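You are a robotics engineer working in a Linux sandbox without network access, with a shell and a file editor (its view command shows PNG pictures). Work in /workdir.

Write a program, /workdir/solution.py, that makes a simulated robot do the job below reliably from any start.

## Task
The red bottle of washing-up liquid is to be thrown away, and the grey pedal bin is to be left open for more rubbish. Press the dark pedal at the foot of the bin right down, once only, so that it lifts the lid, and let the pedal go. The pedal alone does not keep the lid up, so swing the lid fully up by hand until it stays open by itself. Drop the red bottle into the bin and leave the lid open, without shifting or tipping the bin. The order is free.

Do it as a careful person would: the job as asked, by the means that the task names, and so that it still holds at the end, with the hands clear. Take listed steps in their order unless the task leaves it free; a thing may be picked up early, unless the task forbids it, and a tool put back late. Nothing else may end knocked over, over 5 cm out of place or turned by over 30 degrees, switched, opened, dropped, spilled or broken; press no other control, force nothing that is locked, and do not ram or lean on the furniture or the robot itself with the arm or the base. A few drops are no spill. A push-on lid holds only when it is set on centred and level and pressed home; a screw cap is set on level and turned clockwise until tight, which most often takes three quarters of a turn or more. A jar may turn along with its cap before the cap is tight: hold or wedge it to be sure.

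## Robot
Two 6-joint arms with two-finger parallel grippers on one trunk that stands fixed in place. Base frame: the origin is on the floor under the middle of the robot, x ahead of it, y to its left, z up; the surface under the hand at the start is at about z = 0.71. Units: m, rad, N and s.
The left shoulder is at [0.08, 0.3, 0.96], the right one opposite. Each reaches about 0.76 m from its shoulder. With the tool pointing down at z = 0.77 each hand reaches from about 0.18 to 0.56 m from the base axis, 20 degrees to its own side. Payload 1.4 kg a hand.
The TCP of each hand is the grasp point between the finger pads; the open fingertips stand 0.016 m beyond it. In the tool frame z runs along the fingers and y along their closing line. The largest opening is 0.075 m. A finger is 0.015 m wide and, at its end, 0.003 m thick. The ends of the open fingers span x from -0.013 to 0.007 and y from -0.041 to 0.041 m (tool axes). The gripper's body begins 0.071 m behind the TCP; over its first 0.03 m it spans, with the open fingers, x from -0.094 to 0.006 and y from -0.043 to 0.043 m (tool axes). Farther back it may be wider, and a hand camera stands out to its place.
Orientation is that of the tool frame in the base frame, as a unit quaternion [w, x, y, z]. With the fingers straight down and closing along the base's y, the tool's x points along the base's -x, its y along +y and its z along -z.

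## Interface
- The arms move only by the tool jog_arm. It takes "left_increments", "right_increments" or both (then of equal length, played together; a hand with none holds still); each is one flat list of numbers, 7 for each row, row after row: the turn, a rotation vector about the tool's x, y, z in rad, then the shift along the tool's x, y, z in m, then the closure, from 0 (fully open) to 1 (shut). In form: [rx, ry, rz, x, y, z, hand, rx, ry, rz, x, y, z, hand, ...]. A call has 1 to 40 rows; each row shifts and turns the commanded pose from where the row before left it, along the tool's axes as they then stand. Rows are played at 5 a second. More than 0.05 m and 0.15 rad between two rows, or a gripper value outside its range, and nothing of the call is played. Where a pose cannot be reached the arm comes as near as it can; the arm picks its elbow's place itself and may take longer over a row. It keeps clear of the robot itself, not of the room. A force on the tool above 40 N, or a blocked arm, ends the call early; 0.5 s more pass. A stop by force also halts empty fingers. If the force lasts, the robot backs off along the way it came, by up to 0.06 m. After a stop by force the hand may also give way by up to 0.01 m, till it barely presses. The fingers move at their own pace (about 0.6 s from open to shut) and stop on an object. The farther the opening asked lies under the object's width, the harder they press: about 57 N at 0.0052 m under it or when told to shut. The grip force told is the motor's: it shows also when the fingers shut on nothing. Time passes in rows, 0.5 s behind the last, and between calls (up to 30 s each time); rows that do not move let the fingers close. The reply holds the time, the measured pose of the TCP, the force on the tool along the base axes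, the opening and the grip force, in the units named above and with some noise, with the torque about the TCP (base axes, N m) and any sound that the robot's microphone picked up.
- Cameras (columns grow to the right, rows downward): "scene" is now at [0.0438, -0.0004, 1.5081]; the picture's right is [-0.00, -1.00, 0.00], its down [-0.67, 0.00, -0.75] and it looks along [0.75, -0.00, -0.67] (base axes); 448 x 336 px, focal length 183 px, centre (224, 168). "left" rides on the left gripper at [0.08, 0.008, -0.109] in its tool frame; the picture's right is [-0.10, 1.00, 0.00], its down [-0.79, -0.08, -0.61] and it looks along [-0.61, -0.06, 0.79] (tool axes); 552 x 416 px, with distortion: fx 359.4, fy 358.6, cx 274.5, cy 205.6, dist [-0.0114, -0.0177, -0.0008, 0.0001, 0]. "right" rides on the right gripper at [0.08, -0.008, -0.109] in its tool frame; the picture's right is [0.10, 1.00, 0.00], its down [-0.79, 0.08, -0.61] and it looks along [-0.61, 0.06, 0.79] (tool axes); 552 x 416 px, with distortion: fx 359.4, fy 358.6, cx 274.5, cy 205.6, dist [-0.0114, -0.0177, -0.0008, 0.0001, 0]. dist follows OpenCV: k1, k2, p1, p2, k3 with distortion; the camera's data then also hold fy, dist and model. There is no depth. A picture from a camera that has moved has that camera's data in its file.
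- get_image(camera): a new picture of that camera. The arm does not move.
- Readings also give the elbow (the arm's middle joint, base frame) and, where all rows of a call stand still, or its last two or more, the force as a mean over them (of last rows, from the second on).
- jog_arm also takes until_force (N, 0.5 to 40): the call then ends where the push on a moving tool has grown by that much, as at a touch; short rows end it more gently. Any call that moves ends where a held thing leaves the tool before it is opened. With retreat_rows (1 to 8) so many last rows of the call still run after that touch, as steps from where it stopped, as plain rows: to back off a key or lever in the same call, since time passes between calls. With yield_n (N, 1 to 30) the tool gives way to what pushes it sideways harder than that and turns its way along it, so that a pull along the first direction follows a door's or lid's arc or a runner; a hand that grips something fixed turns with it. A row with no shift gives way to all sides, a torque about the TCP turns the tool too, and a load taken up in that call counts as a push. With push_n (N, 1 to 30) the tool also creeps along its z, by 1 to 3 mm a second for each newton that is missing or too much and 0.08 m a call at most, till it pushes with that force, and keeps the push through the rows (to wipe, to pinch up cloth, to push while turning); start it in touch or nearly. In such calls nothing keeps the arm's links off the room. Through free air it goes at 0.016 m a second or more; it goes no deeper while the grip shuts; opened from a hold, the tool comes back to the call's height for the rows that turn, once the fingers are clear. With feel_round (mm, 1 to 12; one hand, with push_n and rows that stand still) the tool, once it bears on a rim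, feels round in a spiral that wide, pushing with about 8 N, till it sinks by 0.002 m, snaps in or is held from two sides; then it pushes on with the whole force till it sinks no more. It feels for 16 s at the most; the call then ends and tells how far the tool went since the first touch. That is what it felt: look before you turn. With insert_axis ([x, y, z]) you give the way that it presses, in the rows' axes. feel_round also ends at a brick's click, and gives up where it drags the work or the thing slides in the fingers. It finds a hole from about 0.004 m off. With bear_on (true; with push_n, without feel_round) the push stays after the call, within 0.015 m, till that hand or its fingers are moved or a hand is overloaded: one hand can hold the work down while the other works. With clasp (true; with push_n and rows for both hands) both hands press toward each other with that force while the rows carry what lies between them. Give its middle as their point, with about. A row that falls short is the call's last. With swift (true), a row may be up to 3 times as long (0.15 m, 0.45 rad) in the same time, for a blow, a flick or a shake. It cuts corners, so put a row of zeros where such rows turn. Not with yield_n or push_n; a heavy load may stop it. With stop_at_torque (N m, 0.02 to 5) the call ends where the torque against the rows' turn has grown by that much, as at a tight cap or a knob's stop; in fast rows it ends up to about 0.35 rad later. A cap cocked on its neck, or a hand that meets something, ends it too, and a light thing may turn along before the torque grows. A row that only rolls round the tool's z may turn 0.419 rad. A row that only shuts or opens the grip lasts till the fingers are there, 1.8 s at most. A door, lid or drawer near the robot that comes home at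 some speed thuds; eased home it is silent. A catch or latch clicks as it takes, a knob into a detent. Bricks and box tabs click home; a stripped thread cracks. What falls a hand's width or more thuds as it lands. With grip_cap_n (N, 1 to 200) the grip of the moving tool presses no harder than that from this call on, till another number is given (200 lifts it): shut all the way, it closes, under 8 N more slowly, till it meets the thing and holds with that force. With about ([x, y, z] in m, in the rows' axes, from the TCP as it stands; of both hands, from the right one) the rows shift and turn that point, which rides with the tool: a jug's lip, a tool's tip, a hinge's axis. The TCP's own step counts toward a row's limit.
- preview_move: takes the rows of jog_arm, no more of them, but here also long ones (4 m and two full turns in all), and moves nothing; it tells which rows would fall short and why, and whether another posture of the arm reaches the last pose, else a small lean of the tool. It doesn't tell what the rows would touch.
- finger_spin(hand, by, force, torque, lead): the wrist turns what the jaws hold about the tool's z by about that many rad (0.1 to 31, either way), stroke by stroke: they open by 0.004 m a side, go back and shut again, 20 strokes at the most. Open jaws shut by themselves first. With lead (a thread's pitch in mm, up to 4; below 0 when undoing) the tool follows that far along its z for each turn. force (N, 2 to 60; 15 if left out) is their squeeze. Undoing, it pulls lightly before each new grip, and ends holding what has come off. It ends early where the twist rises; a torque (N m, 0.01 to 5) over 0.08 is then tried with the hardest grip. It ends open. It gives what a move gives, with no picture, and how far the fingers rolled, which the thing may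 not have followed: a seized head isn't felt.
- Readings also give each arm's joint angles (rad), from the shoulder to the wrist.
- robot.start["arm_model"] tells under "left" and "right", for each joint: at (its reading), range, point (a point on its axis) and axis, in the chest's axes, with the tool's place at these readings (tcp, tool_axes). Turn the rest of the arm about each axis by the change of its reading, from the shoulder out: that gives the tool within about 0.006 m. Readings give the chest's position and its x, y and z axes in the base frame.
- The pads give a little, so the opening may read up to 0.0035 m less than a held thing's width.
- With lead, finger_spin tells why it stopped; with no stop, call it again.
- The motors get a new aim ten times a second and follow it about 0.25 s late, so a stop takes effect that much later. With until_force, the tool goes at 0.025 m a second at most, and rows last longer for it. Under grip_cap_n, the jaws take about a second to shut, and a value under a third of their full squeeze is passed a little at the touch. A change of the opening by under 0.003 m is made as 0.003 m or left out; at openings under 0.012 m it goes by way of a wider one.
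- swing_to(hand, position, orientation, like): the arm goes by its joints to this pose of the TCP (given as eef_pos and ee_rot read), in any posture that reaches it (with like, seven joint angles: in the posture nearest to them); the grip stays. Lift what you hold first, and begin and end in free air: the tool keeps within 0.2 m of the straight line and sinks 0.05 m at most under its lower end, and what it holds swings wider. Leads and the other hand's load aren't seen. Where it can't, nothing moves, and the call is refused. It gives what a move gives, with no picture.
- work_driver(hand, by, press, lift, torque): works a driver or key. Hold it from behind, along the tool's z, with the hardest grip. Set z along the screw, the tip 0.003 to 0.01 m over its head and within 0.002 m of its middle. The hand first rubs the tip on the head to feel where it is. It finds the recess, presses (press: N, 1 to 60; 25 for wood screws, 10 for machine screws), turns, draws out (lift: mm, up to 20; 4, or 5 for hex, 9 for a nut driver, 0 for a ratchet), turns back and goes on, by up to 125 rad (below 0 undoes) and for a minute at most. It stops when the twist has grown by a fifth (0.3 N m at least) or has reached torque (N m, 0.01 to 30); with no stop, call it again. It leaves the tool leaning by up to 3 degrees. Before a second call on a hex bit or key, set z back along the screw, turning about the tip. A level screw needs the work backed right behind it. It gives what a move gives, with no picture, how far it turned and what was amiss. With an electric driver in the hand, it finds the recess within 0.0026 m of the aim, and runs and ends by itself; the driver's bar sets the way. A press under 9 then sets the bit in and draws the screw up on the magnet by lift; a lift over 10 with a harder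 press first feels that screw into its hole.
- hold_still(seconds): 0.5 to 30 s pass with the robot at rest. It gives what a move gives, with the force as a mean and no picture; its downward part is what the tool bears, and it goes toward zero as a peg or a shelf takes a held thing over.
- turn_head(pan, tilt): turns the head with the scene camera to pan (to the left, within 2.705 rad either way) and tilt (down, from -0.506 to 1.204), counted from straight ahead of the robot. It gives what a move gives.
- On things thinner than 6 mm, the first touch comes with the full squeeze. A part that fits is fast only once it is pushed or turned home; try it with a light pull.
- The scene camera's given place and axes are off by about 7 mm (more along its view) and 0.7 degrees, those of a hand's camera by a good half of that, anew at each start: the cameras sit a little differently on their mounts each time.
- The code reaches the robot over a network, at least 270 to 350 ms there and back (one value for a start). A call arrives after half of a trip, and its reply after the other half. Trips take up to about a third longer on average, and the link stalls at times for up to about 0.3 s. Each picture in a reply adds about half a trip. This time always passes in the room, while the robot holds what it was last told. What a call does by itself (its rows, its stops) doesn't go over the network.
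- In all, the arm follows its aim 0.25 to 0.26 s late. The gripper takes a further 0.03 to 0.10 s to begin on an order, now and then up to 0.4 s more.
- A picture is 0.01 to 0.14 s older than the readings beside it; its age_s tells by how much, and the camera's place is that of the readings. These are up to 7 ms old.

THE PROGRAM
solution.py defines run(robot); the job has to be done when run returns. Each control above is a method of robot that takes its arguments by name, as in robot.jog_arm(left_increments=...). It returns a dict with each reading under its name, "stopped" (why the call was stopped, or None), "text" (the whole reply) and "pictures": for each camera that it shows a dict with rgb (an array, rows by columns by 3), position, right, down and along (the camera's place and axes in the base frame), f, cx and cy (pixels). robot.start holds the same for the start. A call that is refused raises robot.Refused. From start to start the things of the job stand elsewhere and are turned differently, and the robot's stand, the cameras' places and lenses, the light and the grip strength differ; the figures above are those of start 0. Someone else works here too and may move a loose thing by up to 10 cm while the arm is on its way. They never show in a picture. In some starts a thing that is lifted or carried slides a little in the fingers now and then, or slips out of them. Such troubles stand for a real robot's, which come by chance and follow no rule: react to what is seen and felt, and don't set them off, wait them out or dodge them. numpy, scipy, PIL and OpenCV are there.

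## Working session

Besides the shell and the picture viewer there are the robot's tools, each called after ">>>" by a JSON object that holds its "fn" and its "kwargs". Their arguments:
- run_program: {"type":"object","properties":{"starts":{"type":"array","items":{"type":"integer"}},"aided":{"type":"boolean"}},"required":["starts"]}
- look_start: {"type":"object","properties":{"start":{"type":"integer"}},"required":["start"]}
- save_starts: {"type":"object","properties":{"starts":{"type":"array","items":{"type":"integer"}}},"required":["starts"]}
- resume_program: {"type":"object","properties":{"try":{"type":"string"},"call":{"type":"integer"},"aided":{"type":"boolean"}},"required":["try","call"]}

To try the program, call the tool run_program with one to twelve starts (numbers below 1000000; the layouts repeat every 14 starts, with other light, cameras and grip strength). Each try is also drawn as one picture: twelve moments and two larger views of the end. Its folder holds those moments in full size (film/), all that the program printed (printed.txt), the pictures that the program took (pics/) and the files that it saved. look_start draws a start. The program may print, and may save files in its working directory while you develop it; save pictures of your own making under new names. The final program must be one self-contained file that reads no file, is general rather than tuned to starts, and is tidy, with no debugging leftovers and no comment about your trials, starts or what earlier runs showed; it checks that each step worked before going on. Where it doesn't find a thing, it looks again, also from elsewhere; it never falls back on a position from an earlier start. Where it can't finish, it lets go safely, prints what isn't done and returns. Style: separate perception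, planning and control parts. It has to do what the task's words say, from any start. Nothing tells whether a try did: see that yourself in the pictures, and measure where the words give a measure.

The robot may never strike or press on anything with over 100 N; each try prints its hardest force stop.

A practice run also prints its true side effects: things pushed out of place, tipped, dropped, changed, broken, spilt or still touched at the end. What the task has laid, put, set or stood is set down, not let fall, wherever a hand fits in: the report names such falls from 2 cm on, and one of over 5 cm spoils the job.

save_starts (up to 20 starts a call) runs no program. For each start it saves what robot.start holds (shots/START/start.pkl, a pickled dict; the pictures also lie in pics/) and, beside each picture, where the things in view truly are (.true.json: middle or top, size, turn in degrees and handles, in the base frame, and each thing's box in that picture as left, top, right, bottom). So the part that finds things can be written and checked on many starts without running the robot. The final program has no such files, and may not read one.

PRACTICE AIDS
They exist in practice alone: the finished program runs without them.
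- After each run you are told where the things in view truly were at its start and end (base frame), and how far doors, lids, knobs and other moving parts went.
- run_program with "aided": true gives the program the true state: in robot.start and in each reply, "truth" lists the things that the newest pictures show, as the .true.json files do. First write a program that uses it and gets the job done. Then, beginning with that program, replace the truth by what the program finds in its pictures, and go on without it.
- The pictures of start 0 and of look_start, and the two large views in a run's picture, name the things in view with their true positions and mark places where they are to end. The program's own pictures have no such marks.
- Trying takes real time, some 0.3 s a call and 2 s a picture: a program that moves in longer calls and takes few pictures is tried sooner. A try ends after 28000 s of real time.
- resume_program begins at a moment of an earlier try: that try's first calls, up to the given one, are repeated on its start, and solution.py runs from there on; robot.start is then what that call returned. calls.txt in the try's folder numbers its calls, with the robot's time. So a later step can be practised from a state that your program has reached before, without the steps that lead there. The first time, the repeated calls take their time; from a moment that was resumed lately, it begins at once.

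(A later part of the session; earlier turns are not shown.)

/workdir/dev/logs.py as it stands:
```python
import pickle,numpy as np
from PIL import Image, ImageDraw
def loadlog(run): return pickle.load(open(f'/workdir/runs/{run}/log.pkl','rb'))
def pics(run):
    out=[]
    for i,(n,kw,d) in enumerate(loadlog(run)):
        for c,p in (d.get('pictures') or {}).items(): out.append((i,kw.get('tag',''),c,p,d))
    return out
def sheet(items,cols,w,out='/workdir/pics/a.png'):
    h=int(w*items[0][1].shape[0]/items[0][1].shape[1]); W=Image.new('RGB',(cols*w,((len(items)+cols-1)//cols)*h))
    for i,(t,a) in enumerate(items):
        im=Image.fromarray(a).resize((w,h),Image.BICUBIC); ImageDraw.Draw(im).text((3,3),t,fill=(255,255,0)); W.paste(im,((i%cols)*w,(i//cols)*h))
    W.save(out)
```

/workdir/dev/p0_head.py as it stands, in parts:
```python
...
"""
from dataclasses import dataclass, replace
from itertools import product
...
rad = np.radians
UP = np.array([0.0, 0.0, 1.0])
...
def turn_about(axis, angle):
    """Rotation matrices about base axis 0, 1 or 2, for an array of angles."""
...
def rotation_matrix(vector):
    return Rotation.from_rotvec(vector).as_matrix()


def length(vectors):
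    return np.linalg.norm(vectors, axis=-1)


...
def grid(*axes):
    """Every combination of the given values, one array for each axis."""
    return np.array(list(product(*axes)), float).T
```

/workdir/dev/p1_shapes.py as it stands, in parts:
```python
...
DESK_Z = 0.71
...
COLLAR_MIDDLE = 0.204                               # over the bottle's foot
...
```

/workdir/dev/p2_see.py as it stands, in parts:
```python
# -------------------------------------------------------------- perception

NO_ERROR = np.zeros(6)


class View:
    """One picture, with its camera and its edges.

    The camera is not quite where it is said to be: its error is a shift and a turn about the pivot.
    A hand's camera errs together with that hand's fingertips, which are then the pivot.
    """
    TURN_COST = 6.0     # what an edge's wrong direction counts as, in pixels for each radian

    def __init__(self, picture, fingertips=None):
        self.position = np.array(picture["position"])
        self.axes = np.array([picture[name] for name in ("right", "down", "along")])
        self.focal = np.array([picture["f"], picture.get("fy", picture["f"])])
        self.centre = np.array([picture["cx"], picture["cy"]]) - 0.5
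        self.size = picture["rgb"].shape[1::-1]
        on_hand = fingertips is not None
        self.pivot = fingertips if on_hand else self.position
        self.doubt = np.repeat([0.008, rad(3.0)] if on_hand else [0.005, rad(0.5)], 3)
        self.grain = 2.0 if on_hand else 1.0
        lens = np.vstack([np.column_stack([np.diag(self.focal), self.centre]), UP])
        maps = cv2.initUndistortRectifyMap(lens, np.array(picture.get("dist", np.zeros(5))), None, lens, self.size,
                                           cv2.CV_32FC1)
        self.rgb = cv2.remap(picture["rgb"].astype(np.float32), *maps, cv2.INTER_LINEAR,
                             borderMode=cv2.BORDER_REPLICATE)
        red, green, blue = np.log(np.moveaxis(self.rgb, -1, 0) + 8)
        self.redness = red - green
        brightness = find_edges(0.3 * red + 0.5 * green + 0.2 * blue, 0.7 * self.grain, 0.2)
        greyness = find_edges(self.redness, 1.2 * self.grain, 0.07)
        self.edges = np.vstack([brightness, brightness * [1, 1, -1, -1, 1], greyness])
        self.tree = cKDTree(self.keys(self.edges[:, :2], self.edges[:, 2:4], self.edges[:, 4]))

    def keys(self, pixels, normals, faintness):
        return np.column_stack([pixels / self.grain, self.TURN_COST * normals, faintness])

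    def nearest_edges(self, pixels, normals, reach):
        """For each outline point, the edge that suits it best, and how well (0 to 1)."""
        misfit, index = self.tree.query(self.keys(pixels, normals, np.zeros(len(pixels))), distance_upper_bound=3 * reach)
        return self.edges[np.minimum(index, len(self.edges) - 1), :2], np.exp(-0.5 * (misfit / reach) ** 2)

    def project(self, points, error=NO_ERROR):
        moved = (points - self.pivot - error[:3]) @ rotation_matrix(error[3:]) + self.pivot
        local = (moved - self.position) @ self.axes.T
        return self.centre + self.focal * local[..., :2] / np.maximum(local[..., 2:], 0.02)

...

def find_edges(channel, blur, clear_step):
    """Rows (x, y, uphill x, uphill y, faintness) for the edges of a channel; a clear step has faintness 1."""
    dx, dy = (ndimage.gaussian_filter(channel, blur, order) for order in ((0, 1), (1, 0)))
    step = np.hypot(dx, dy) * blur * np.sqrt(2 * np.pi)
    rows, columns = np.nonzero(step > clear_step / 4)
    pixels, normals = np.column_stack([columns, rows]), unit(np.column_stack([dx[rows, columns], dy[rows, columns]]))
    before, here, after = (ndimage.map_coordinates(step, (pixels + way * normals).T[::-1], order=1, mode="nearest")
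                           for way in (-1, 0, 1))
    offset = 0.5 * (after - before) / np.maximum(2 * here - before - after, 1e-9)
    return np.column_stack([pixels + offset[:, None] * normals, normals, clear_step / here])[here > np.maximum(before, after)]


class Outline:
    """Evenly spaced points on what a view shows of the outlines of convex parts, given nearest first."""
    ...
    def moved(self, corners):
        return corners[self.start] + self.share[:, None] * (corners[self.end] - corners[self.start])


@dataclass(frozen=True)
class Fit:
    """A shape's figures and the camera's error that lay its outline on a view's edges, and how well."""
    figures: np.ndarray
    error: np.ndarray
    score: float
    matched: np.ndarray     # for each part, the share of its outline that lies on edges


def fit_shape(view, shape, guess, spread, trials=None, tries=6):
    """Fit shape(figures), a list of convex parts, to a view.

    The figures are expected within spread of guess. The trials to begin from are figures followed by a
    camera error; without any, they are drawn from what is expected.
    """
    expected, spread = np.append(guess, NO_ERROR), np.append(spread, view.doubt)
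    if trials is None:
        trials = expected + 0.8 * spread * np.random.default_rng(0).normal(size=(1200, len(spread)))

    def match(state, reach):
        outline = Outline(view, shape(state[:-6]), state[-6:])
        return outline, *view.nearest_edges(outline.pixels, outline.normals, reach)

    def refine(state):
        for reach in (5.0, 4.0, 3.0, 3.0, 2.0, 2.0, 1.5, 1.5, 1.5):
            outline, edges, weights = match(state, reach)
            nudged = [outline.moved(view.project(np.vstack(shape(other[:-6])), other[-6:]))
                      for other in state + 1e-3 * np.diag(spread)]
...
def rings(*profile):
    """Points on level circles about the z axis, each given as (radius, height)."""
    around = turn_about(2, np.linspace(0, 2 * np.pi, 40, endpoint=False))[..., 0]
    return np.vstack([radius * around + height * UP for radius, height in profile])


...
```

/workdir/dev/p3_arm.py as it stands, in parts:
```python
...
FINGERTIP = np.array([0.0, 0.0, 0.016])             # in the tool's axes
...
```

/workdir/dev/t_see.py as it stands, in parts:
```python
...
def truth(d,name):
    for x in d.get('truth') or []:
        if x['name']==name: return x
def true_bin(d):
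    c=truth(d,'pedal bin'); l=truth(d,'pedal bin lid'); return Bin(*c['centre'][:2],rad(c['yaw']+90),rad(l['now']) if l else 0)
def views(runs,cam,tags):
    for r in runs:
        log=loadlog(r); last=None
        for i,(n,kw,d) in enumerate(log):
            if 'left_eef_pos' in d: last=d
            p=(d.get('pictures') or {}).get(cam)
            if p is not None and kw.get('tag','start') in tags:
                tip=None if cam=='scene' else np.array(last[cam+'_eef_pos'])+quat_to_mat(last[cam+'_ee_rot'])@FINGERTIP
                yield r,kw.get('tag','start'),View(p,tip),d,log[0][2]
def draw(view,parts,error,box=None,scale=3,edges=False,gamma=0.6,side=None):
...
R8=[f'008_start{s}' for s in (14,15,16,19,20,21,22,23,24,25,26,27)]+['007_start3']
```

View /workdir/pics/a.png

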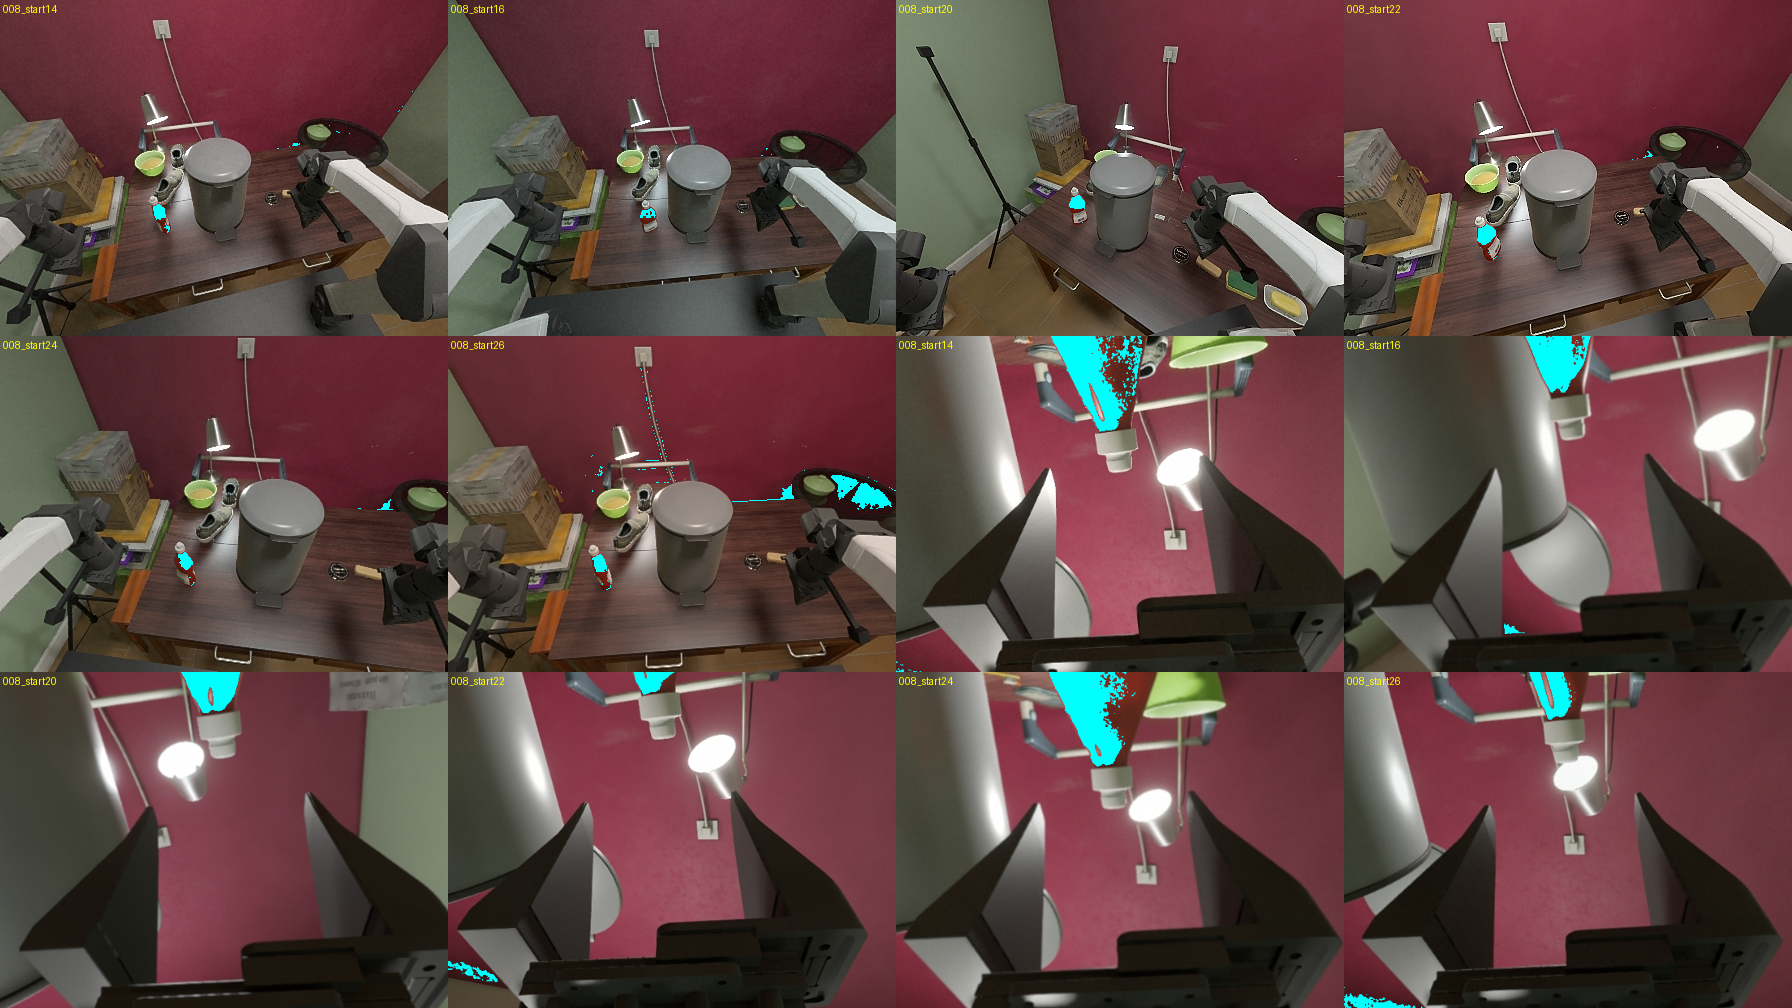

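```bash
cd /workdir; python3 - <<'E'
s=open('dev/p1_shapes.py').read()
a=s.index('@dataclass(frozen=True)\nclass Bottle')
s=s[:a]+'''@dataclass(frozen=True)
class Bottle:
    """The bottle's place: the middle of its collar, where its flat side faces, and how far it is tipped that way."""
    x: float
    y: float
    z: float
    yaw: float
    tilt: float

    @property
    def collar(self):
        return np.array([self.x, self.y, self.z])

    @property
    def axes(self):
        return turn_about(2, self.yaw) @ turn_about(1, self.tilt)

    @property
    def upright(self):
        return abs(self.tilt) < rad(30)

    def point(self, local):
        """A point given from the middle of the bottle's foot."""
        return (np.asarray(local) - COLLAR_MIDDLE * UP) @ self.axes.T + self.collar


'''
open('dev/p1_shapes.py','w').write(s)
s=open('dev/p2_see.py').read()
s=s.replace("self.edges = np.vstack([brightness, brightness * [1, 1, -1, -1, 1], greyness])","self.edges = np.vstack([brightness, brightness * [1, 1, -1, -1, 1], greyness, greyness * [1, 1, -1, -1, 3]])")
open('dev/p2_see.py','w').write(s)
E
cat > dev/t_cal3.py <<'E'
exec(open('dev/t_see.py').read())
D=dict(cr=.015,c0=.196,c1=.211,nr=.0087,n1=.225,nr2=.007,kr=.0125,kz=.196,a1=.021,b1=.017,a2=.033,b2=.023,a3=.037,b3=.025,a4=.031,b4=.022,a5=.039,b5=.025)
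def parts(b,D,cam):
    g=type('D',(),D)
    ov=lambda *pr: np.vstack([rings((1,0))*[bb,a,0]+z*UP for a,bb,z in pr])
    P=[rings((g.nr,g.c1),(g.nr,g.n1-.003),(g.nr2,g.n1)),rings((g.cr,g.c0),(g.cr,g.c1)),
       ov((g.kr,g.kr,g.kz),(g.a1,g.b1,.175),(g.a2,g.b2,.15),(g.a3,g.b3,.125),(g.a4,g.b4,.085)),ov((g.a4,g.b4,.085),(g.a5,g.b5,.02),(g.a5-.003,g.b5-.003,0))]
    P=[b.point(p) for p in P]
    return P if (cam-b.collar)@b.axes[:,2]>0 else P[::-1]
def tb(d):
    w=truth(d,'washing-up liquid'); return Bottle(*w['centre'][:2],DESK_Z+COLLAR_MIDDLE,rad(w['yaw']+90),0)
items=[]
for r in R8:
    vs=list(views([r],'left',('pre','pre2','pre3','at'))); b=tb(vs[0][4]); v=vs[-2][2]
    f=fit_shape(v,lambda f:parts(b,D,v.position),[],[],trials=v.doubt*np.random.default_rng(0).normal(size=(800,6)),tries=6)
    items.append([r,[x[2] for x in vs],b,f.error])
    v=list(views([r],'scene',('ready',)))[0][2]
    f=fit_shape(v,lambda f:parts(b,D,v.position),[],[],trials=v.doubt*np.random.default_rng(0).normal(size=(100,6)),tries=3)
    items.append([r,[v],b,f.error])
keys=[k for k in D if k!='n1']; D0=dict(D)
for it in range(10):
    H=np.eye(len(keys))/0.003**2; g=np.array([D0[k]-D[k] for k in keys])/0.003**2; store=[]
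    reach=[4,4,3,3,2,2,1.5,1.5,1.5,1.5][it]
    for item in items:
        r,vs,b,e=item; A=np.diag(1/vs[0].doubt**2); a=-e/vs[0].doubt**2; B=0
        for v in vs:
            P=parts(b,D,v.position); o=Outline(v,P,e); ed,w=v.nearest_edges(o.pixels,o.normals,reach)
            res=((ed-o.pixels)*o.normals).sum(-1)/v.grain
            sl=lambda P,e: ((o.moved(v.project(np.vstack(P),e))-o.pixels)*o.normals).sum(-1)/v.grain/1e-5
            Je=np.array([sl(P,e+1e-5*u) for u in np.eye(6)]); Jd=np.array([sl(parts(b,dict(D,**{k:D[k]+1e-5}),v.position),e) for k in keys])
            A=A+(Je*w)@Je.T; B=B+(Je*w)@Jd.T; a=a+(Je*w)@res; H+=(Jd*w)@Jd.T; g+=(Jd*w)@res
        H-=B.T@np.linalg.solve(A,B); g-=B.T@np.linalg.solve(A,a); store.append((A,B,a))
    dd=np.linalg.solve(H,g)
    for k,x in zip(keys,dd): D[k]+=x
    for item,(A,B,a) in zip(items,store): item[3]=item[3]+np.linalg.solve(A,a-B@dd)
print({k:round(float(x),4) for k,x in D.items()})
for r,vs,b,e in items[::2]: print(r,(e[:3]*1000).round(),np.degrees(e[3:]).round(1))
it=[]
for r,vs,b,e in items[:12]:
    for v in ([vs[0],vs[-1]] if len(vs)>1 else vs): it.append((r,draw(v,parts(b,D,v.position),e,edges=True,box=(150,0,410,260) if len(vs)>1 else None)))
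sheet(it,6,330)
E
time python3 dev/t_cal3.py
```

```text
{'cr': 0.0155, 'c0': 0.1948, 'c1': 0.2091, 'nr': 0.0098, 'n1': 0.225, 'nr2': 0.0077, 'kr': 0.0113, 'kz': 0.1944, 'a1': 0.0194, 'b1': 0.0162, 'a2': 0.033, 'b2': 0.023, 'a3': 0.0416, 'b3': 0.0252, 'a4': 0.0332, 'b4': 0.0207, 'a5': 0.0403, 'b5': 0.0258}
008_start14 [ -2.   3. -15.] [2.5 1.  0.1]
008_start15 [-11.  -1.  11.] [ 0.  -3.5  2.8]
008_start16 [-10.   3.   5.] [ 1.6 -3.7 -1.5]
008_start19 [-6.  5. -4.] [ 0.9 -2.1  1.4]
008_start20 [-10.  -4.  14.] [-0.1 -4.2  2.7]
008_start21 [  1.   6. -22.] [-1.3  2.8  1. ]
008_start22 [ -8. -15. -27.] [-1.9 -9.6  0.8]
008_start23 [ -9.   5. -13.] [-1.4  2.4  0.2]
008_start24 [ -2.   8. -13.] [-0.9  2.1 -1.5]
008_start25 [-11.   1.   6.] [-0.2 -2.8  2.9]
008_start26 [-18.   4.  13.] [-2.1 -3.7  0. ]
008_start27 [-7.  2. 10.] [ 3.4 -2.5 -0.2]
007_start3 [-3.  2.  4.] [-1.6 -0.2  1.5]
real	0m26.573s
user	0m26.323s
sys	0m0.533s
```

View /workdir/pics/a.png

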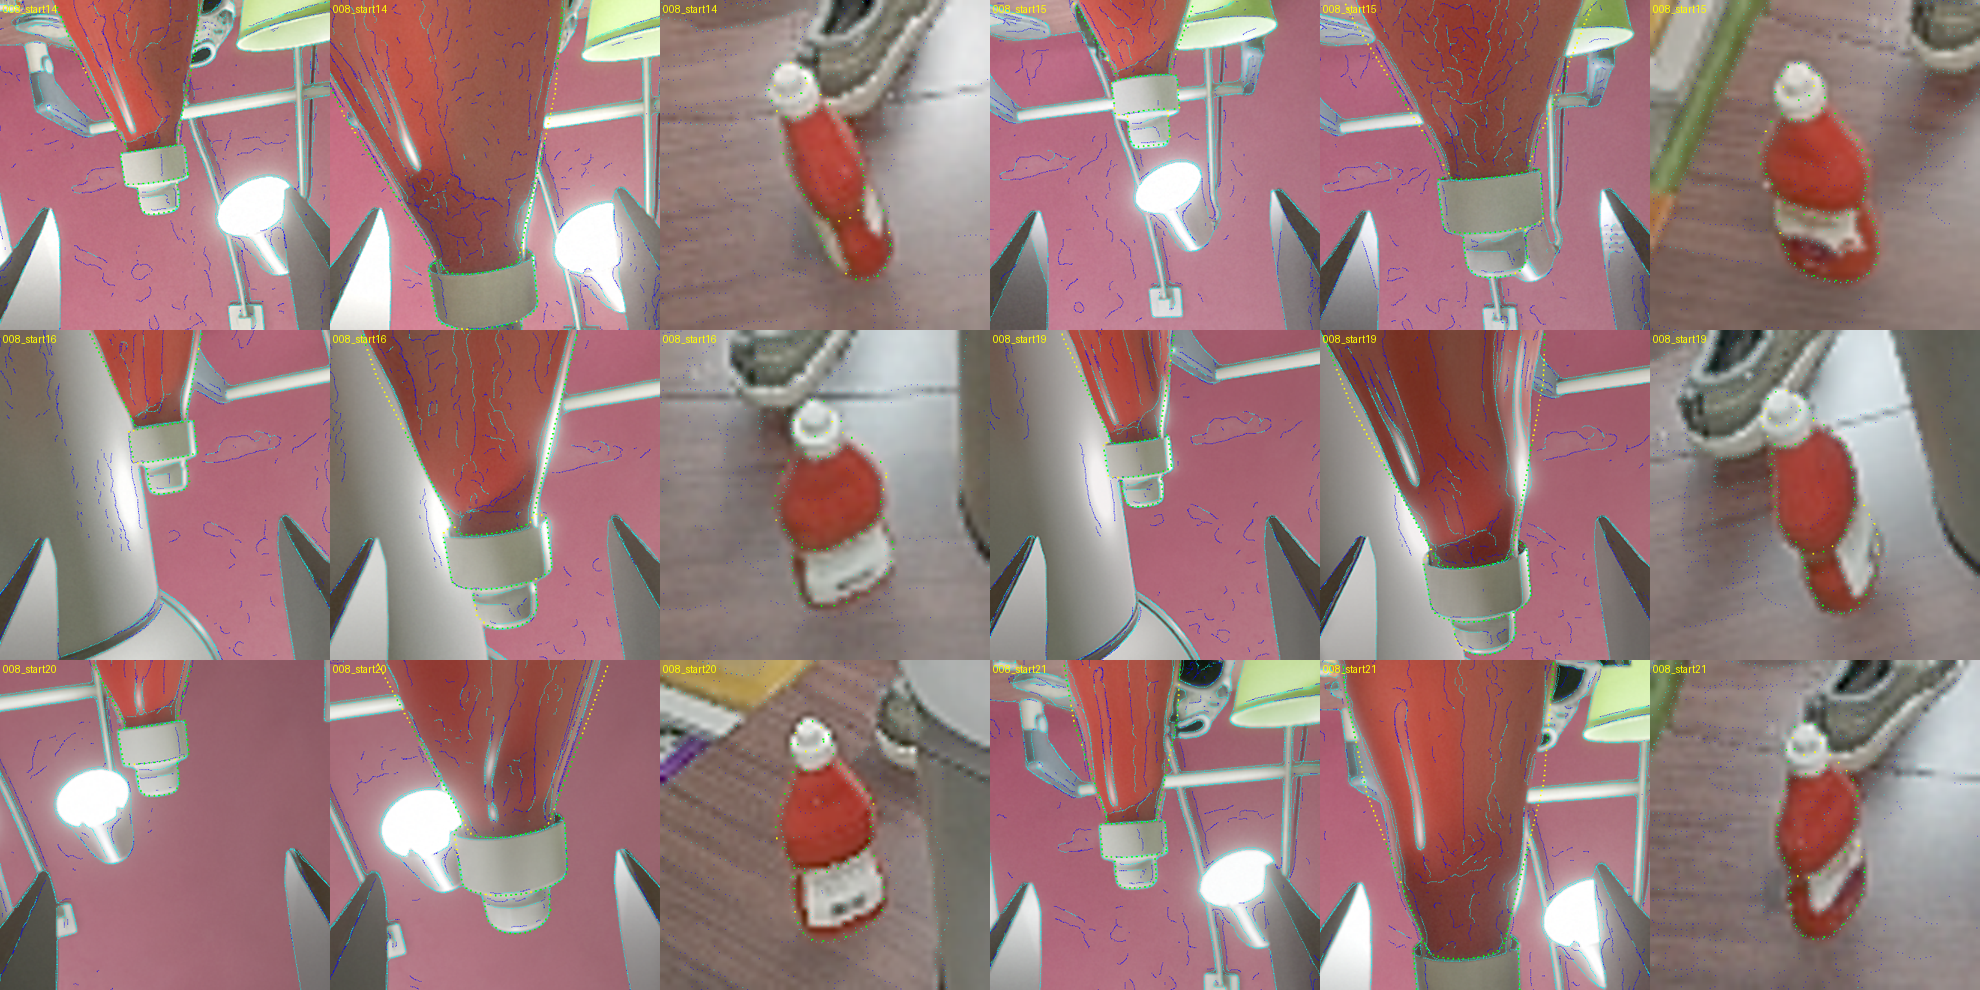

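```bash
cd /workdir; cat > dev/p1_shapes.py <<'E'
# ------------------------------------------------------------------ shapes

DESK_Z = 0.71

BIN_RADIUS = 0.125
RIM_Z = DESK_Z + 0.346
HINGE = np.array([0.125, 0.0, DESK_Z + 0.349])          # in the bin's axes
LID_RADIUS = 0.127
LID_THICKNESS = 0.032
LID_BY_PEDAL = rad(68)                                  # as far as the pedal lifts the lid
LID_OPEN = rad(94)
PEDAL_MIDDLE = np.array([-0.151, 0.0, DESK_Z + 0.043])  # of its top, in the bin's axes
PEDAL_TRAVEL = 0.028

BOTTLE_THICKNESS = 0.05
COLLAR_MIDDLE = 0.202                                   # over the bottle's foot
COLLAR_WIDTH = 0.031


@dataclass(frozen=True)
class Bin:
    """The bin's place. Its own x runs from the pedal to the hinge."""
    x: float
    y: float
    yaw: float
    lid: float

    @property
    def axes(self):
        return turn_about(2, self.yaw)

    @property
    def lid_axes(self):
        return self.axes @ turn_about(1, self.lid)

    def point(self, local):
        return np.asarray(local) @ self.axes.T + [self.x, self.y, 0.0]

    def lid_point(self, local):
        """A point given from the hinge, in the axes of the shut lid."""
        return np.asarray(local) @ self.lid_axes.T + self.point(HINGE)


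@dataclass(frozen=True)
class Bottle:
    """The bottle's place: the middle of its collar, where its flat side faces, and how far it is tipped that way."""
    x: float
    y: float
    z: float
    yaw: float
    tilt: float

    @property
    def collar(self):
        return np.array([self.x, self.y, self.z])

    @property
    def axes(self):
        return turn_about(2, self.yaw) @ turn_about(1, self.tilt)

    @property
    def upright(self):
        return abs(self.tilt) < rad(30)

    def point(self, local):
        """A point given from the middle of the bottle's foot."""
        return (np.asarray(local) - COLLAR_MIDDLE * UP) @ self.axes.T + self.collar


def rings(*profile):
    """Points on level circles about the z axis, each given as (radius, height); a pair of radii gives an oval."""
    around = turn_about(2, np.linspace(0, 2 * np.pi, 40, endpoint=False))[:, :2, 0]
    return np.vstack([np.column_stack([around * radius, np.full(40, height)]) for radius, height in profile])


def slab(x, y, z, rounding):
    """Points on a box with rounded upright edges that spans the ranges x, -y to y, and z."""
    corners = product((x[0] + rounding, x[1] - rounding), (rounding - y, y - rounding), z)
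    return np.vstack([rings((rounding, 0.0))[::5] + corner for corner in corners])


# The convex parts whose outlines the cameras see.
PEDAL = slab((-0.025, 0.025), 0.046, (-0.01, 0.0), 0.012) + PEDAL_MIDDLE
LID = rings((LID_RADIUS, 0.002), (LID_RADIUS, 0.005), (0.112, 0.018), (0.06, 0.03)) - [HINGE[0], 0.0, 0.0]
TAB = slab((-0.269, -0.245), 0.035, (0.001, 0.012), 0.004)
RIM = rings((0.1235, RIM_Z - 0.012), (0.1235, RIM_Z))
WALL = rings(*[(0.1223, DESK_Z + height) for height in (0.0215, 0.07, 0.12, 0.334)])
FOOT = rings((BIN_RADIUS, DESK_Z), (BIN_RADIUS, DESK_Z + 0.0215))

NOZZLE = rings((0.0098, 0.209), (0.0098, 0.222), (0.0077, 0.225))
COLLAR = rings((COLLAR_WIDTH / 2, 0.195), (COLLAR_WIDTH / 2, 0.209))
SHOULDER = rings((0.0113, 0.1945), ((0.0162, 0.0194), 0.175), ((0.022, 0.032), 0.15), ((0.025, 0.039), 0.125),
                 ((0.021, 0.033), 0.085))
BELLY = rings(((0.021, 0.033), 0.085), ((0.025, 0.04), 0.02), ((0.022, 0.037), 0.0))


E
python3 - <<'E'
s=open('/workdir/dev/p2_see.py').read()
a=s.index("def find_edges"); b=s.index("@dataclass(frozen=True)\nclass Fit")
mid=s[a:b]
head='''# -------------------------------------------------------------- perception

class View:
    """One picture, with its camera and its edges.

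    The camera is not quite where it is said to be. Its error is a shift and a turn about a pivot: the
    camera itself on the head, the wrist on a hand. It is expected within doubt of the given error.
    """
    TURN_COST = 6.0     # what an edge's wrong direction counts as, in grains for each radian

    def __init__(self, picture, error=None, wrist=None):
        self.position = np.array(picture["position"])
        self.axes = np.array([picture[name] for name in ("right", "down", "along")])
        self.focal = np.array([picture["f"], picture.get("fy", picture["f"])])
        self.centre = np.array([picture["cx"], picture["cy"]]) - 0.5
        self.size = picture["rgb"].shape[1::-1]
        self.error = np.zeros(6) if error is None else error
        if wrist is None:
            self.pivot, self.grain = self.position, 1.0
            self.doubt = np.repeat([0.005, rad(0.4)], 3) * (1.0 if error is None else 0.15)
        else:
            self.pivot, self.grain, self.doubt = wrist, 2.0, np.repeat([0.008, rad(2.5)], 3)

        lens = np.vstack([np.column_stack([np.diag(self.focal), self.centre]), UP])
        maps = cv2.initUndistortRectifyMap(lens, np.array(picture.get("dist", np.zeros(5))), None, lens,
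                                           self.size, cv2.CV_32FC1)
        self.rgb = cv2.remap(picture["rgb"].astype(np.float32), *maps, cv2.INTER_LINEAR,
                             borderMode=cv2.BORDER_REPLICATE)
        red, green, blue = np.log(np.moveaxis(self.rgb, -1, 0) + 8)
        redness, blueness = (ndimage.gaussian_filter(channel - green, 0.6 * self.grain) for channel in (red, blue))
        self.scarlet = (redness > 0.8) & (blueness < 0) & (blueness > -0.5 * redness)

        # An outline round a grey thing runs where the redness rises outwards; other edges must be stronger.
        bright = find_edges(0.3 * red + 0.5 * green + 0.2 * blue, 0.7 * self.grain, 0.2)
        coloured = find_edges(red - green, 1.2 * self.grain, 0.07)
        self.edges = np.vstack([bright, bright * [1, 1, -1, -1, 1], coloured, coloured * [1, 1, -1, -1, 3]])
        self.tree = cKDTree(self.keys(self.edges[:, :2], self.edges[:, 2:4], self.edges[:, 4]))

    def keys(self, pixels, normals, faintness):
        return np.column_stack([pixels / self.grain, self.TURN_COST * normals, faintness])

    def nearest_edges(self, pixels, normals, reach):
        """For each outline point, the edge that suits it best, and how well (0 to 1)."""
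        keys = self.keys(pixels, normals, np.zeros(len(pixels)))
        misfit, index = self.tree.query(keys, distance_upper_bound=3 * reach)
        return self.edges[np.minimum(index, len(self.edges) - 1), :2], np.exp(-0.5 * (misfit / reach) ** 2)

    def project(self, points, error):
        moved = (points - self.pivot - error[:3]) @ rotation_matrix(error[3:]) + self.pivot
        local = (moved - self.position) @ self.axes.T
        return self.centre + self.focal * local[..., :2] / np.maximum(local[..., 2:], 0.02)

    def shows(self, pixels):
        return np.all((pixels > 2) & (pixels < np.subtract(self.size, 3)), -1)

    def scarlet_share(self, points, error):
        pixels = self.project(points, error)
        columns, rows = np.rint(pixels[self.shows(pixels)]).astype(int).T
        return self.scarlet[rows, columns].sum() / len(points)

    def point_at(self, pixel, z):
        """About where the ray through a pixel meets a level plane."""
        ray = rotation_matrix(self.error[3:]) @ (np.append((pixel - self.centre) / self.focal, 1.0) @ self.axes)
        return self.position + ray * (z - self.position[2]) / ray[2]


'''
tail='''@dataclass(frozen=True)
class Fit:
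    """A shape's figures and the camera's error that lay its outline on a view's edges, and how well."""
    figures: np.ndarray
    error: np.ndarray
    score: float
    matched: np.ndarray     # for each part, the share of its outline that lies on edges


def fit_shape(view, shape, guess, spread, trials=None, tries=6):
    """Fit shape(*figures), a list of convex parts, to a view.

    The figures are expected within spread of guess. The fit begins from the best few of the trial
    figures; without any, figures and camera errors are drawn from what is expected.
    """
    expected, spread = np.append(guess, view.error), np.append(spread, view.doubt)
    if trials is None:
        states = expected + spread * np.random.default_rng(0).normal(size=(1500, len(spread)))
    else:
        states = np.array([np.append(figures, view.error) for figures in trials])

    def match(state, reach):
        outline = Outline(view, shape(*state[:-6]), state[-6:])
        return outline, *view.nearest_edges(outline.pixels, outline.normals, reach)

    def refine(state):
        for reach in (5.0, 4.0, 3.0, 3.0, 2.0, 2.0, 1.5, 1.5, 1.5):
            outline, edges, weights = match(state, reach)
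            nudged = [outline.moved(view.project(np.vstack(shape(*other[:-6])), other[-6:]))
                      for other in state + 1e-3 * np.diag(spread)]
            slopes = ((nudged - outline.pixels) * outline.normals).sum(-1) / 1e-3 / view.grain
            misses = ((edges - outline.pixels) * outline.normals).sum(-1) / view.grain
            weighted = 2 * slopes * weights / reach ** 2
            state = state + spread * np.linalg.solve(weighted @ slopes.T + np.eye(len(state)),
                                                     weighted @ misses - (state - expected) / spread)
        outline, _, weights = match(state, 1.5)
        sums, counts = (np.bincount(outline.part, each, len(shape(*guess))) for each in (weights, None))
        score = (weights - 0.2).sum() - 0.5 * np.sum(((state - expected) / spread) ** 2)
        return Fit(state[:-6], state[-6:], score, sums / np.maximum(counts, 5))

    rough = [(match(state, 4.0)[2] - 0.3).sum() for state in states]
    return max(map(refine, states[np.argsort(rough)[-tries:]]), key=lambda fit: fit.score)


def bin_parts(*figures):
    bin_ = Bin(*figures)
    return [bin_.point(PEDAL), bin_.lid_point(LID), bin_.lid_point(TAB), *map(bin_.point, (RIM, WALL, FOOT))]


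def find_bin(view, yaw, lid):
    """Search the desk in the head's view. Gives the bin and the camera's error, or None."""
    places = grid(np.arange(0.3, 0.86, 0.025), np.arange(-0.45, 0.46, 0.025)).T
    x, y = fit_shape(view, lambda x, y: bin_parts(x, y, yaw, lid)[1:], (0.5, 0.0), (0.5, 0.5), places).figures
    turns = [(x, y, yaw + turn) for turn in rad(np.arange(-90, 91, 4))]
    fit = fit_shape(view, lambda *place: bin_parts(*place, lid), (x, y, yaw), (0.05, 0.05, 2.0), turns)
    pedal, lid_seen, _, _, wall, _ = fit.matched
    return (Bin(*fit.figures, lid), fit.error) if pedal > 0.3 and lid_seen > 0.5 and wall > 0.4 else None


def find_lid(view, bin_):
    """How far the lid stands open in the head's view, or None."""
    def shape(*figures):
        return bin_parts(*figures)[1:]

    trials = [astuple(replace(bin_, lid=angle)) for angle in rad(np.arange(0, 101, 2))]
    fit = fit_shape(view, shape, astuple(bin_), (0.001, 0.001, rad(1), 2.0), trials, tries=4)
    return fit.figures[3] if fit.matched[0] > 0.35 else None


def find_pedal(view, bin_):
    """Find the pedal in a hand's view. Gives the bin and the hand's error, or None."""
    def shape(*place):
        return [Bin(*place, 0.0).point(part) for part in (PEDAL, WALL, FOOT)]

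    fit = fit_shape(view, shape, astuple(bin_)[:3], (0.004, 0.004, rad(2)), tries=10)
    pedal, wall, _ = fit.matched
    return (Bin(*fit.figures, bin_.lid), fit.error) if pedal > 0.45 and wall > 0.4 else None


def bottle_shape(view, bottle, parts):
    """The shape of a bottle that lies about like this one, from its parts as listed from the top down."""
    from_top = (view.position - bottle.collar) @ bottle.axes[:, 2] > 0
    return lambda *figures: [Bottle(*figures).point(part) for part in (parts if from_top else parts[::-1])]


'''
open('/workdir/dev/p2_see.py','w').write(head+mid+tail)
s=open('/workdir/dev/p0_head.py').read().replace("import dataclass, replace","import astuple, dataclass, replace")
open('/workdir/dev/p0_head.py','w').write(s)
s=open('/workdir/dev/t_see.py').read()
s=s.replace("@FINGERTIP\n","@[0,0,-0.2]\n").replace("View(p,tip)","View(p,None,tip)")
open('/workdir/dev/t_see.py','w').write(s)
E
cat > dev/t_bin.py <<'E'
exec(open('dev/t_see.py').read())
for r in R8:
    (_,_,v,d,st),=views([r],'scene',('ready',)); t0=time.time()
    F=[]; _fs=fit_shape
    def spy(*a,**k):
        f=_fs(*a,**k); F.append(f); return f
    fit_shape=spy
    b,e=find_bin(v,0.0,0.0); tb=true_bin(d)
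    print(r,((np.array(astuple(b))-astuple(tb))*[1e3,1e3,57.3,0])[:3].round(1),F[-1].matched.round(2),round(time.time()-t0,1),end=' lid')
    for _,t,v,d,st in views([r],'scene',('near','pressed','before','back','open','end')):
        v.error=e; v.doubt=v.doubt*0.15
        a=find_lid(v,b); l=truth(d,'pedal bin lid')['now']
        print(f' {l:.0f}:',None if a is None else round(np.degrees(a)-l,1),f'({F[-1].matched[0]:.2f})',end='')
    print(); fit_shape=_fs
E
time python3 dev/t_bin.py
```

```text
Traceback (most recent call last):
  File "/workdir/dev/t_bin.py", line 8, in <module>
    b,e=find_bin(v,0.0,0.0); tb=true_bin(d)
    ^^^
TypeError: cannot unpack non-iterable NoneType object

real	0m1.676s
user	0m1.796s
sys	0m0.068s
```

```bash
cd /workdir; sed -i 's/b,e=find_bin(v,0.0,0.0); tb=true_bin(d)/res=find_bin(v,0.0,0.0); tb=true_bin(d)\n    if res is None: print(r,F,tb); continue\n    b,e=res/' dev/t_bin.py; python3 dev/t_bin.py | cut -c1-700 | head -5
```

```text
008_start14 [Fit(figures=array([0.3335, 0.3324]), error=array([ 0.    , -0.    ,  0.0062,  0.0051, -0.0065,  0.0038]), score=np.float64(26.97786535336083), matched=array([0.287 , 0.3849, 0.4139, 0.1811, 0.1928])), Fit(figures=array([ 0.3382,  0.3364, -0.5751]), error=array([-0.    , -0.    ,  0.0113,  0.0021, -0.003 ,  0.    ]), score=np.float64(25.396468614628255), matched=array([0.237 , 0.2637, 0.2364, 0.5136, 0.1939, 0.1559]))] Bin(x=0.55, y=-0.1, yaw=np.float64(0.0), lid=np.float64(-0.0))Traceback (most recent call last):
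  File "/workdir/dev/t_bin.py", line 8, in <module>
    res=find_bin(v,0.0,0.0); tb=true_bin(d)
  File "<string>", line 314, in find_bin
  File "/workdir/dev/t_bin.py", line 6, in spy
    f=_fs(*a,**k); F.append(f); return f
  File "/workdir/dev/t_bin.py", line 6, in spy
    f=_fs(*a,**k); F.append(f); return f
  File "/workdir/dev/t_bin.py", line 6, in spy
    f=_fs(*a,**k); F.append(f); return f
  [Previous line repeated 995 more times]
RecursionError: maximum recursion depth exceeded
```

```bash
cd /workdir; sed -i 's/if res is None: print(r,F,tb); continue/if res is None: print(r,F,tb); fit_shape=_fs; continue/' dev/t_bin.py; cat > /tmp/a.py <<'E'
exec(open('dev/t_see.py').read())
places = grid(np.arange(0.3, 0.86, 0.025), np.arange(-0.45, 0.46, 0.025)).T
for r in R8[:8]:
    (_,_,v,d,st),=views([r],'scene',('ready',)); tb=true_bin(d)
    O=[Outline(v,bin_parts(x,y,0,0)[1:],v.error) for x,y in places]; near=length(places-[tb.x,tb.y])<0.03; far=length(places-[tb.x,tb.y])>0.1
    for reach in (2,3,4):
        W=[v.nearest_edges(o.pixels,o.normals,reach)[1] for o in O]; m=np.array([w.mean() for w in W])
        print(reach,m[near].max().round(2),m[far].max().round(2),end=' | ')
    print()
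E
python3 /tmp/a.py
```

```text
2 0.79 0.46 | 3 0.89 0.68 | 4 0.93 0.8 | 
2 0.58 0.44 | 3 0.76 0.65 | 4 0.85 0.78 | 
2 0.78 0.47 | 3 0.88 0.68 | 4 0.93 0.8 | 
2 0.65 0.4 | 3 0.81 0.62 | 4 0.88 0.75 | 
2 0.82 0.47 | 3 0.9 0.67 | 4 0.94 0.79 | 
2 0.58 0.49 | 3 0.77 0.7 | 4 0.86 0.81 | 
2 0.68 0.44 | 3 0.82 0.65 | 4 0.89 0.77 | 
2 0.5 0.48 | 3 0.7 0.7 | 4 0.81 0.81 | 
```

```bash
cd /workdir; python3 - <<'E'
s=open('dev/p2_see.py').read()
s=s.replace("""        self.scarlet = (redness""","""        self.grey = np.hypot(redness, blueness) < 0.22
        self.scarlet = (redness""")
s=s.replace('''    def scarlet_share(self, points, error):
        pixels = self.project(points, error)
        columns, rows = np.rint(pixels[self.shows(pixels)]).astype(int).T
        return self.scarlet[rows, columns].sum() / len(points)
''','''    def share(self, mask, points):
        """The share of the points that show within a mask."""
        pixels = self.project(points, self.error)
        columns, rows = np.rint(pixels[self.shows(pixels)]).astype(int).T
        return mask[rows, columns].sum() / len(points)
''')
s=s.replace("rough = [(match(state, 4.0)[2] - 0.3).sum() for state in states]","rough = [(match(state, 3.0)[2] - 0.5).sum() for state in states]")
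s=s.replace("""    places = grid(np.arange(0.3, 0.86, 0.025), np.arange(-0.45, 0.46, 0.025)).T
""","""    core = rings(*[(0.1, DESK_Z + height) for height in (0.05, 0.15, 0.25, 0.34)])[::4]
    places = grid(np.arange(0.3, 0.9, 0.01), np.arange(-0.5, 0.5, 0.01)).T
    places = [(x, y) for x, y in places if view.share(view.grey, core + [x, y, 0.0]) > 0.8]
    if not places:
        return None
""")
open('dev/p2_see.py','w').write(s)
E
time python3 dev/t_bin.py | cut -c1-400
```

```text
008_start14 [8.6 4.8 0.7] [0.56 0.87 0.61 0.84 0.88 0.88] 1.0 lid -0: 0.3 (0.86) 68: -0.8 (0.84) 68: -0.9 (0.67) 88: -1.5 (0.72) 94: -1.8 (0.72) 94: -1.5 (0.89) 94: -1.4 (0.88)
008_start15 [ 4.1  2.4 -0.4] [0.57 0.91 0.67 0.84 0.87 0.89] 0.9 lid -0: 0.3 (0.90) 68: -0.7 (0.84) 68: -1.1 (0.66) 82: -1.2 (0.70) 94: -1.5 (0.73) 94: -0.8 (0.89) 94: -0.8 (0.89)
008_start16 [ 13.7   1.2 -98.9] [0.41 0.91 0.45 0.65 0.8  0.63] 1.2 lid -0: 0.5 (0.90) 68: None (0.19) 68: -66.7 (0.46) 90: -88.0 (0.48) 94: -92.1 (0.47) 94: -93.1 (0.57) 94: -92.6 (0.56)
008_start19 [ -7.4 -10.4  -1. ] [0.58 0.87 0.69 0.79 0.88 0.91] 1.4 lid -0: 0.3 (0.87) 68: -0.7 (0.83) 68: -1.0 (0.66) 82: -1.2 (0.71) 94: -1.6 (0.73) 94: -0.8 (0.90) 94: -0.7 (0.91)
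008_start20 [  1.7  -0.4 104.4] [0.31 0.81 0.35 0.73 0.77 0.67] 1.0 lid -0: 0.0 (0.82) 68: None (0.27) 68: -2.5 (0.38) 81: None (0.31) 94: -29.7 (0.36) 94: -93.9 (0.56) 94: -93.8 (0.58)
008_start21 [ 4.5  6.6 73.9] [0.38 0.89 0.29 0.65 0.77 0.65] 1.2 lid -0: 0.6 (0.89) 68: None (0.34) 68: -66.2 (0.51) 85: -82.7 (0.50) 94: -92.1 (0.48) 94: None (0.27) 94: None (0.28)
008_start22 [Fit(figures=array([ 0.5631, -0.1074]), error=array([-0.    ,  0.    ,  0.0056,  0.0017, -0.011 ,  0.0006]), score=np.float64(153.2660843640082), matched=array([0.8613, 0.6219, 0.8235, 0.7788, 0.5986])), Fit(figures=array([ 0.5635, -0.1084, -1.6941]), error=array([-0.    ,  0.    ,  0.0062,  0.0007, -0.0108,  0.    ]), score=np.float64(150.23091595543943), matched=array([0.299 , 0.8664
008_start23 [ 8.1 10.   0.1] [0.53 0.87 0.71 0.83 0.87 0.84] 1.1 lid -0: 0.5 (0.87) 68: -0.9 (0.84) 68: -0.9 (0.64) 86: -0.9 (0.72) 94: -0.7 (0.71) 94: -0.7 (0.89) 94: -0.7 (0.89)
008_start24 [-2.3  0.5  0. ] [0.56 0.88 0.65 0.84 0.88 0.91] 1.2 lid -0: 0.3 (0.89) 68: -0.7 (0.83) 68: -1.0 (0.66) 83: -1.2 (0.72) 94: -0.8 (0.74) 94: -0.4 (0.90) 94: -0.6 (0.90)
008_start25 [ 6.6 -5.9 -0.9] [0.64 0.88 0.79 0.83 0.87 0.88] 1.0 lid -0: 0.2 (0.88) 68: -2.9 (0.83) 68: -3.0 (0.66) 84: -1.9 (0.73) 94: -1.6 (0.75) 94: -0.8 (0.88) 94: -1.0 (0.88)
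008_start26 [-2.4 -5.  -0.5] [0.57 0.87 0.7  0.82 0.88 0.91] 0.5 lid -0: 0.1 (0.88) 68: -0.9 (0.82) 68: -1.2 (0.67) 82: -1.5 (0.70) 94: -1.8 (0.74) 94: -1.4 (0.88) 94: -1.4 (0.88)
008_start27 [18.7 -8.4 -0.3] [0.59 0.89 0.77 0.85 0.88 0.9 ] 1.3 lid -0: 0.4 (0.89) 68: -0.8 (0.84) 68: -0.9 (0.64) 84: -0.9 (0.68) 94: -0.5 (0.70) 94: -0.4 (0.88) 94: -0.4 (0.88)
007_start3 [5.8 2.  0.2] [0.66 0.78 0.67 0.86 0.86 0.85] 0.9 lid -0: 0.1 (0.78) 68: 0.0 (0.81) 68: -0.4 (0.65) 82: -0.5 (0.74) 94: -0.8 (0.76) 94: 0.4 (0.83) 94: 0.5 (0.83)
real	0m31.296s
user	0m31.354s
sys	0m0.228s
```

```bash
cd /workdir; cat > dev/t_cal2.py <<'E'
exec(open('dev/t_see.py').read())
D=dict(lr=.1266,lz0=.002,lz1=.005,lr2=.112,lz2=.018,lc=-.125,rt=.1223,zt=1.044,zb=.7315,rr=.125,mr=.1235,mz=1.056,tx=-.269,ty=.035,tz0=0.001,tz1=.012,px0=-.176,px1=-.126,py=.046,pz0=.743,pz1=.753)
def parts(b,D):
    g=type('D',(),D)
    lid=b.lid_point(rings((g.lr,g.lz0),(g.lr,g.lz1),(g.lr2,g.lz2),(0.06,0.03))+[g.lc,0,0])
    tab=b.lid_point(slab((g.tx,-0.245),g.ty,(g.tz0,g.tz1),0.004))
    body=b.point(rings(*[(g.rt,g.zb+t*(g.zt-g.zb)) for t in (0,.15,.3,1)]))
    return [b.point(slab((g.px0,g.px1),g.py,(g.pz0,g.pz1),.012)),lid,tab,b.point(rings((g.mr,g.zt),(g.mr,g.mz))),body,b.point(rings((g.rr,DESK_Z),(g.rr,g.zb)))]
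items=[]
for r in R8:
    vs=[(v,true_bin(d),t) for _,t,v,d,st in views([r],'scene',('start','ready','pressed','back','open','end'))]
    v,b,t=vs[1]; f=fit_shape(v,lambda x:parts(replace(b,x=x),D),[b.x],[1e-5],trials=[[b.x]])
    items.append([r,vs,f.error])
keys=list(D); D0=dict(D); doubt=np.repeat([0.006,rad(0.4)],3)
for it in range(7):
    H=np.eye(len(keys))/0.002**2; g=np.array([D0[k]-D[k] for k in keys])/0.002**2; store=[]
    reach=[3,2,2,1.5,1.5,1.5,1.5][it]
    for item in items:
        r,vs,e=item; A=np.diag(1/doubt**2); a=-e/doubt**2; B=0
        for v,b,t in vs:
            pk=(lambda P:P[1:]) if t in('pressed','back') else (lambda P:P)
            P=pk(parts(b,D)); o=Outline(v,P,e); ed,w=v.nearest_edges(o.pixels,o.normals,reach); w=w*0.3
            res=((ed-o.pixels)*o.normals).sum(-1)/v.grain
            sl=lambda P,e: ((o.moved(v.project(np.vstack(P),e))-o.pixels)*o.normals).sum(-1)/v.grain/1e-5
            Je=np.array([sl(P,e+1e-5*u) for u in np.eye(6)]); Jd=np.array([sl(pk(parts(b,dict(D,**{k:D[k]+1e-5}))),e) for k in keys])
            A=A+(Je*w)@Je.T; B=B+(Je*w)@Jd.T; a=a+(Je*w)@res; H+=(Jd*w)@Jd.T; g+=(Jd*w)@res
        H-=B.T@np.linalg.solve(A,B); g-=B.T@np.linalg.solve(A,a); store.append((A,B,a))
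    dd=np.linalg.solve(H,g)
    for k,x in zip(keys,dd): D[k]+=x
    for item,(A,B,a) in zip(items,store): item[2]=item[2]+np.linalg.solve(A,a-B@dd)
print({k:round(float(x),4) for k,x in D.items()})
E=np.array([i[2] for i in items])*[1e3,1e3,1e3,57.3,57.3,57.3]; print(E.round(1)); print(E.mean(0),E.std(0))
E
time python3 dev/t_cal2.py
```

```text
{'lr': 0.1262, 'lz0': 0.0012, 'lz1': 0.0055, 'lr2': 0.1122, 'lz2': 0.0177, 'lc': -0.1228, 'rt': 0.122, 'zt': 1.0437, 'zb': 0.7294, 'rr': 0.1245, 'mr': 0.1228, 'mz': 1.0547, 'tx': -0.2674, 'ty': 0.0344, 'tz0': 0.001, 'tz1': 0.0075, 'px0': -0.1721, 'px1': -0.1271, 'py': 0.0469, 'pz0': 0.7455, 'pz1': 0.7512}
[[ -5.7   0.2   2.6   0.2  -0.2  -0.6]
 [ -0.8  -1.9  -3.8  -0.6   0.3  -0. ]
 [ -8.7  -0.4   8.    0.1  -0.   -0.2]
 [ 10.    5.1  -7.8   0.6   0.3   0.4]
 [  0.1  -1.9  -0.5   0.1  -0.2  -0.1]
 [ -1.5  -3.5   7.7  -0.1  -0.5  -0.5]
 [ -9.2   5.4   8.2   0.1  -0.3   0.2]
 [ -3.9  -7.   -2.2  -0.2   0.1  -0.4]
 [  5.7   0.2  -9.9   0.4   0.2  -0.3]
 [ -2.3   0.4   9.8  -0.2   0.2   0.7]
 [  4.1   2.7  -6.3   0.    0.    0.2]
 [-14.6   6.3  -4.6   0.1  -0.7   0.1]
 [ -0.6  -1.8  -4.2   0.2   0.3  -0.3]]
[-2.1062  0.2886 -0.2239  0.0649 -0.043  -0.0605] [6.3423 3.645  6.5094 0.2907 0.3085 0.3589]
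real	0m16.074s
user	0m15.431s
sys	0m0.922s
```

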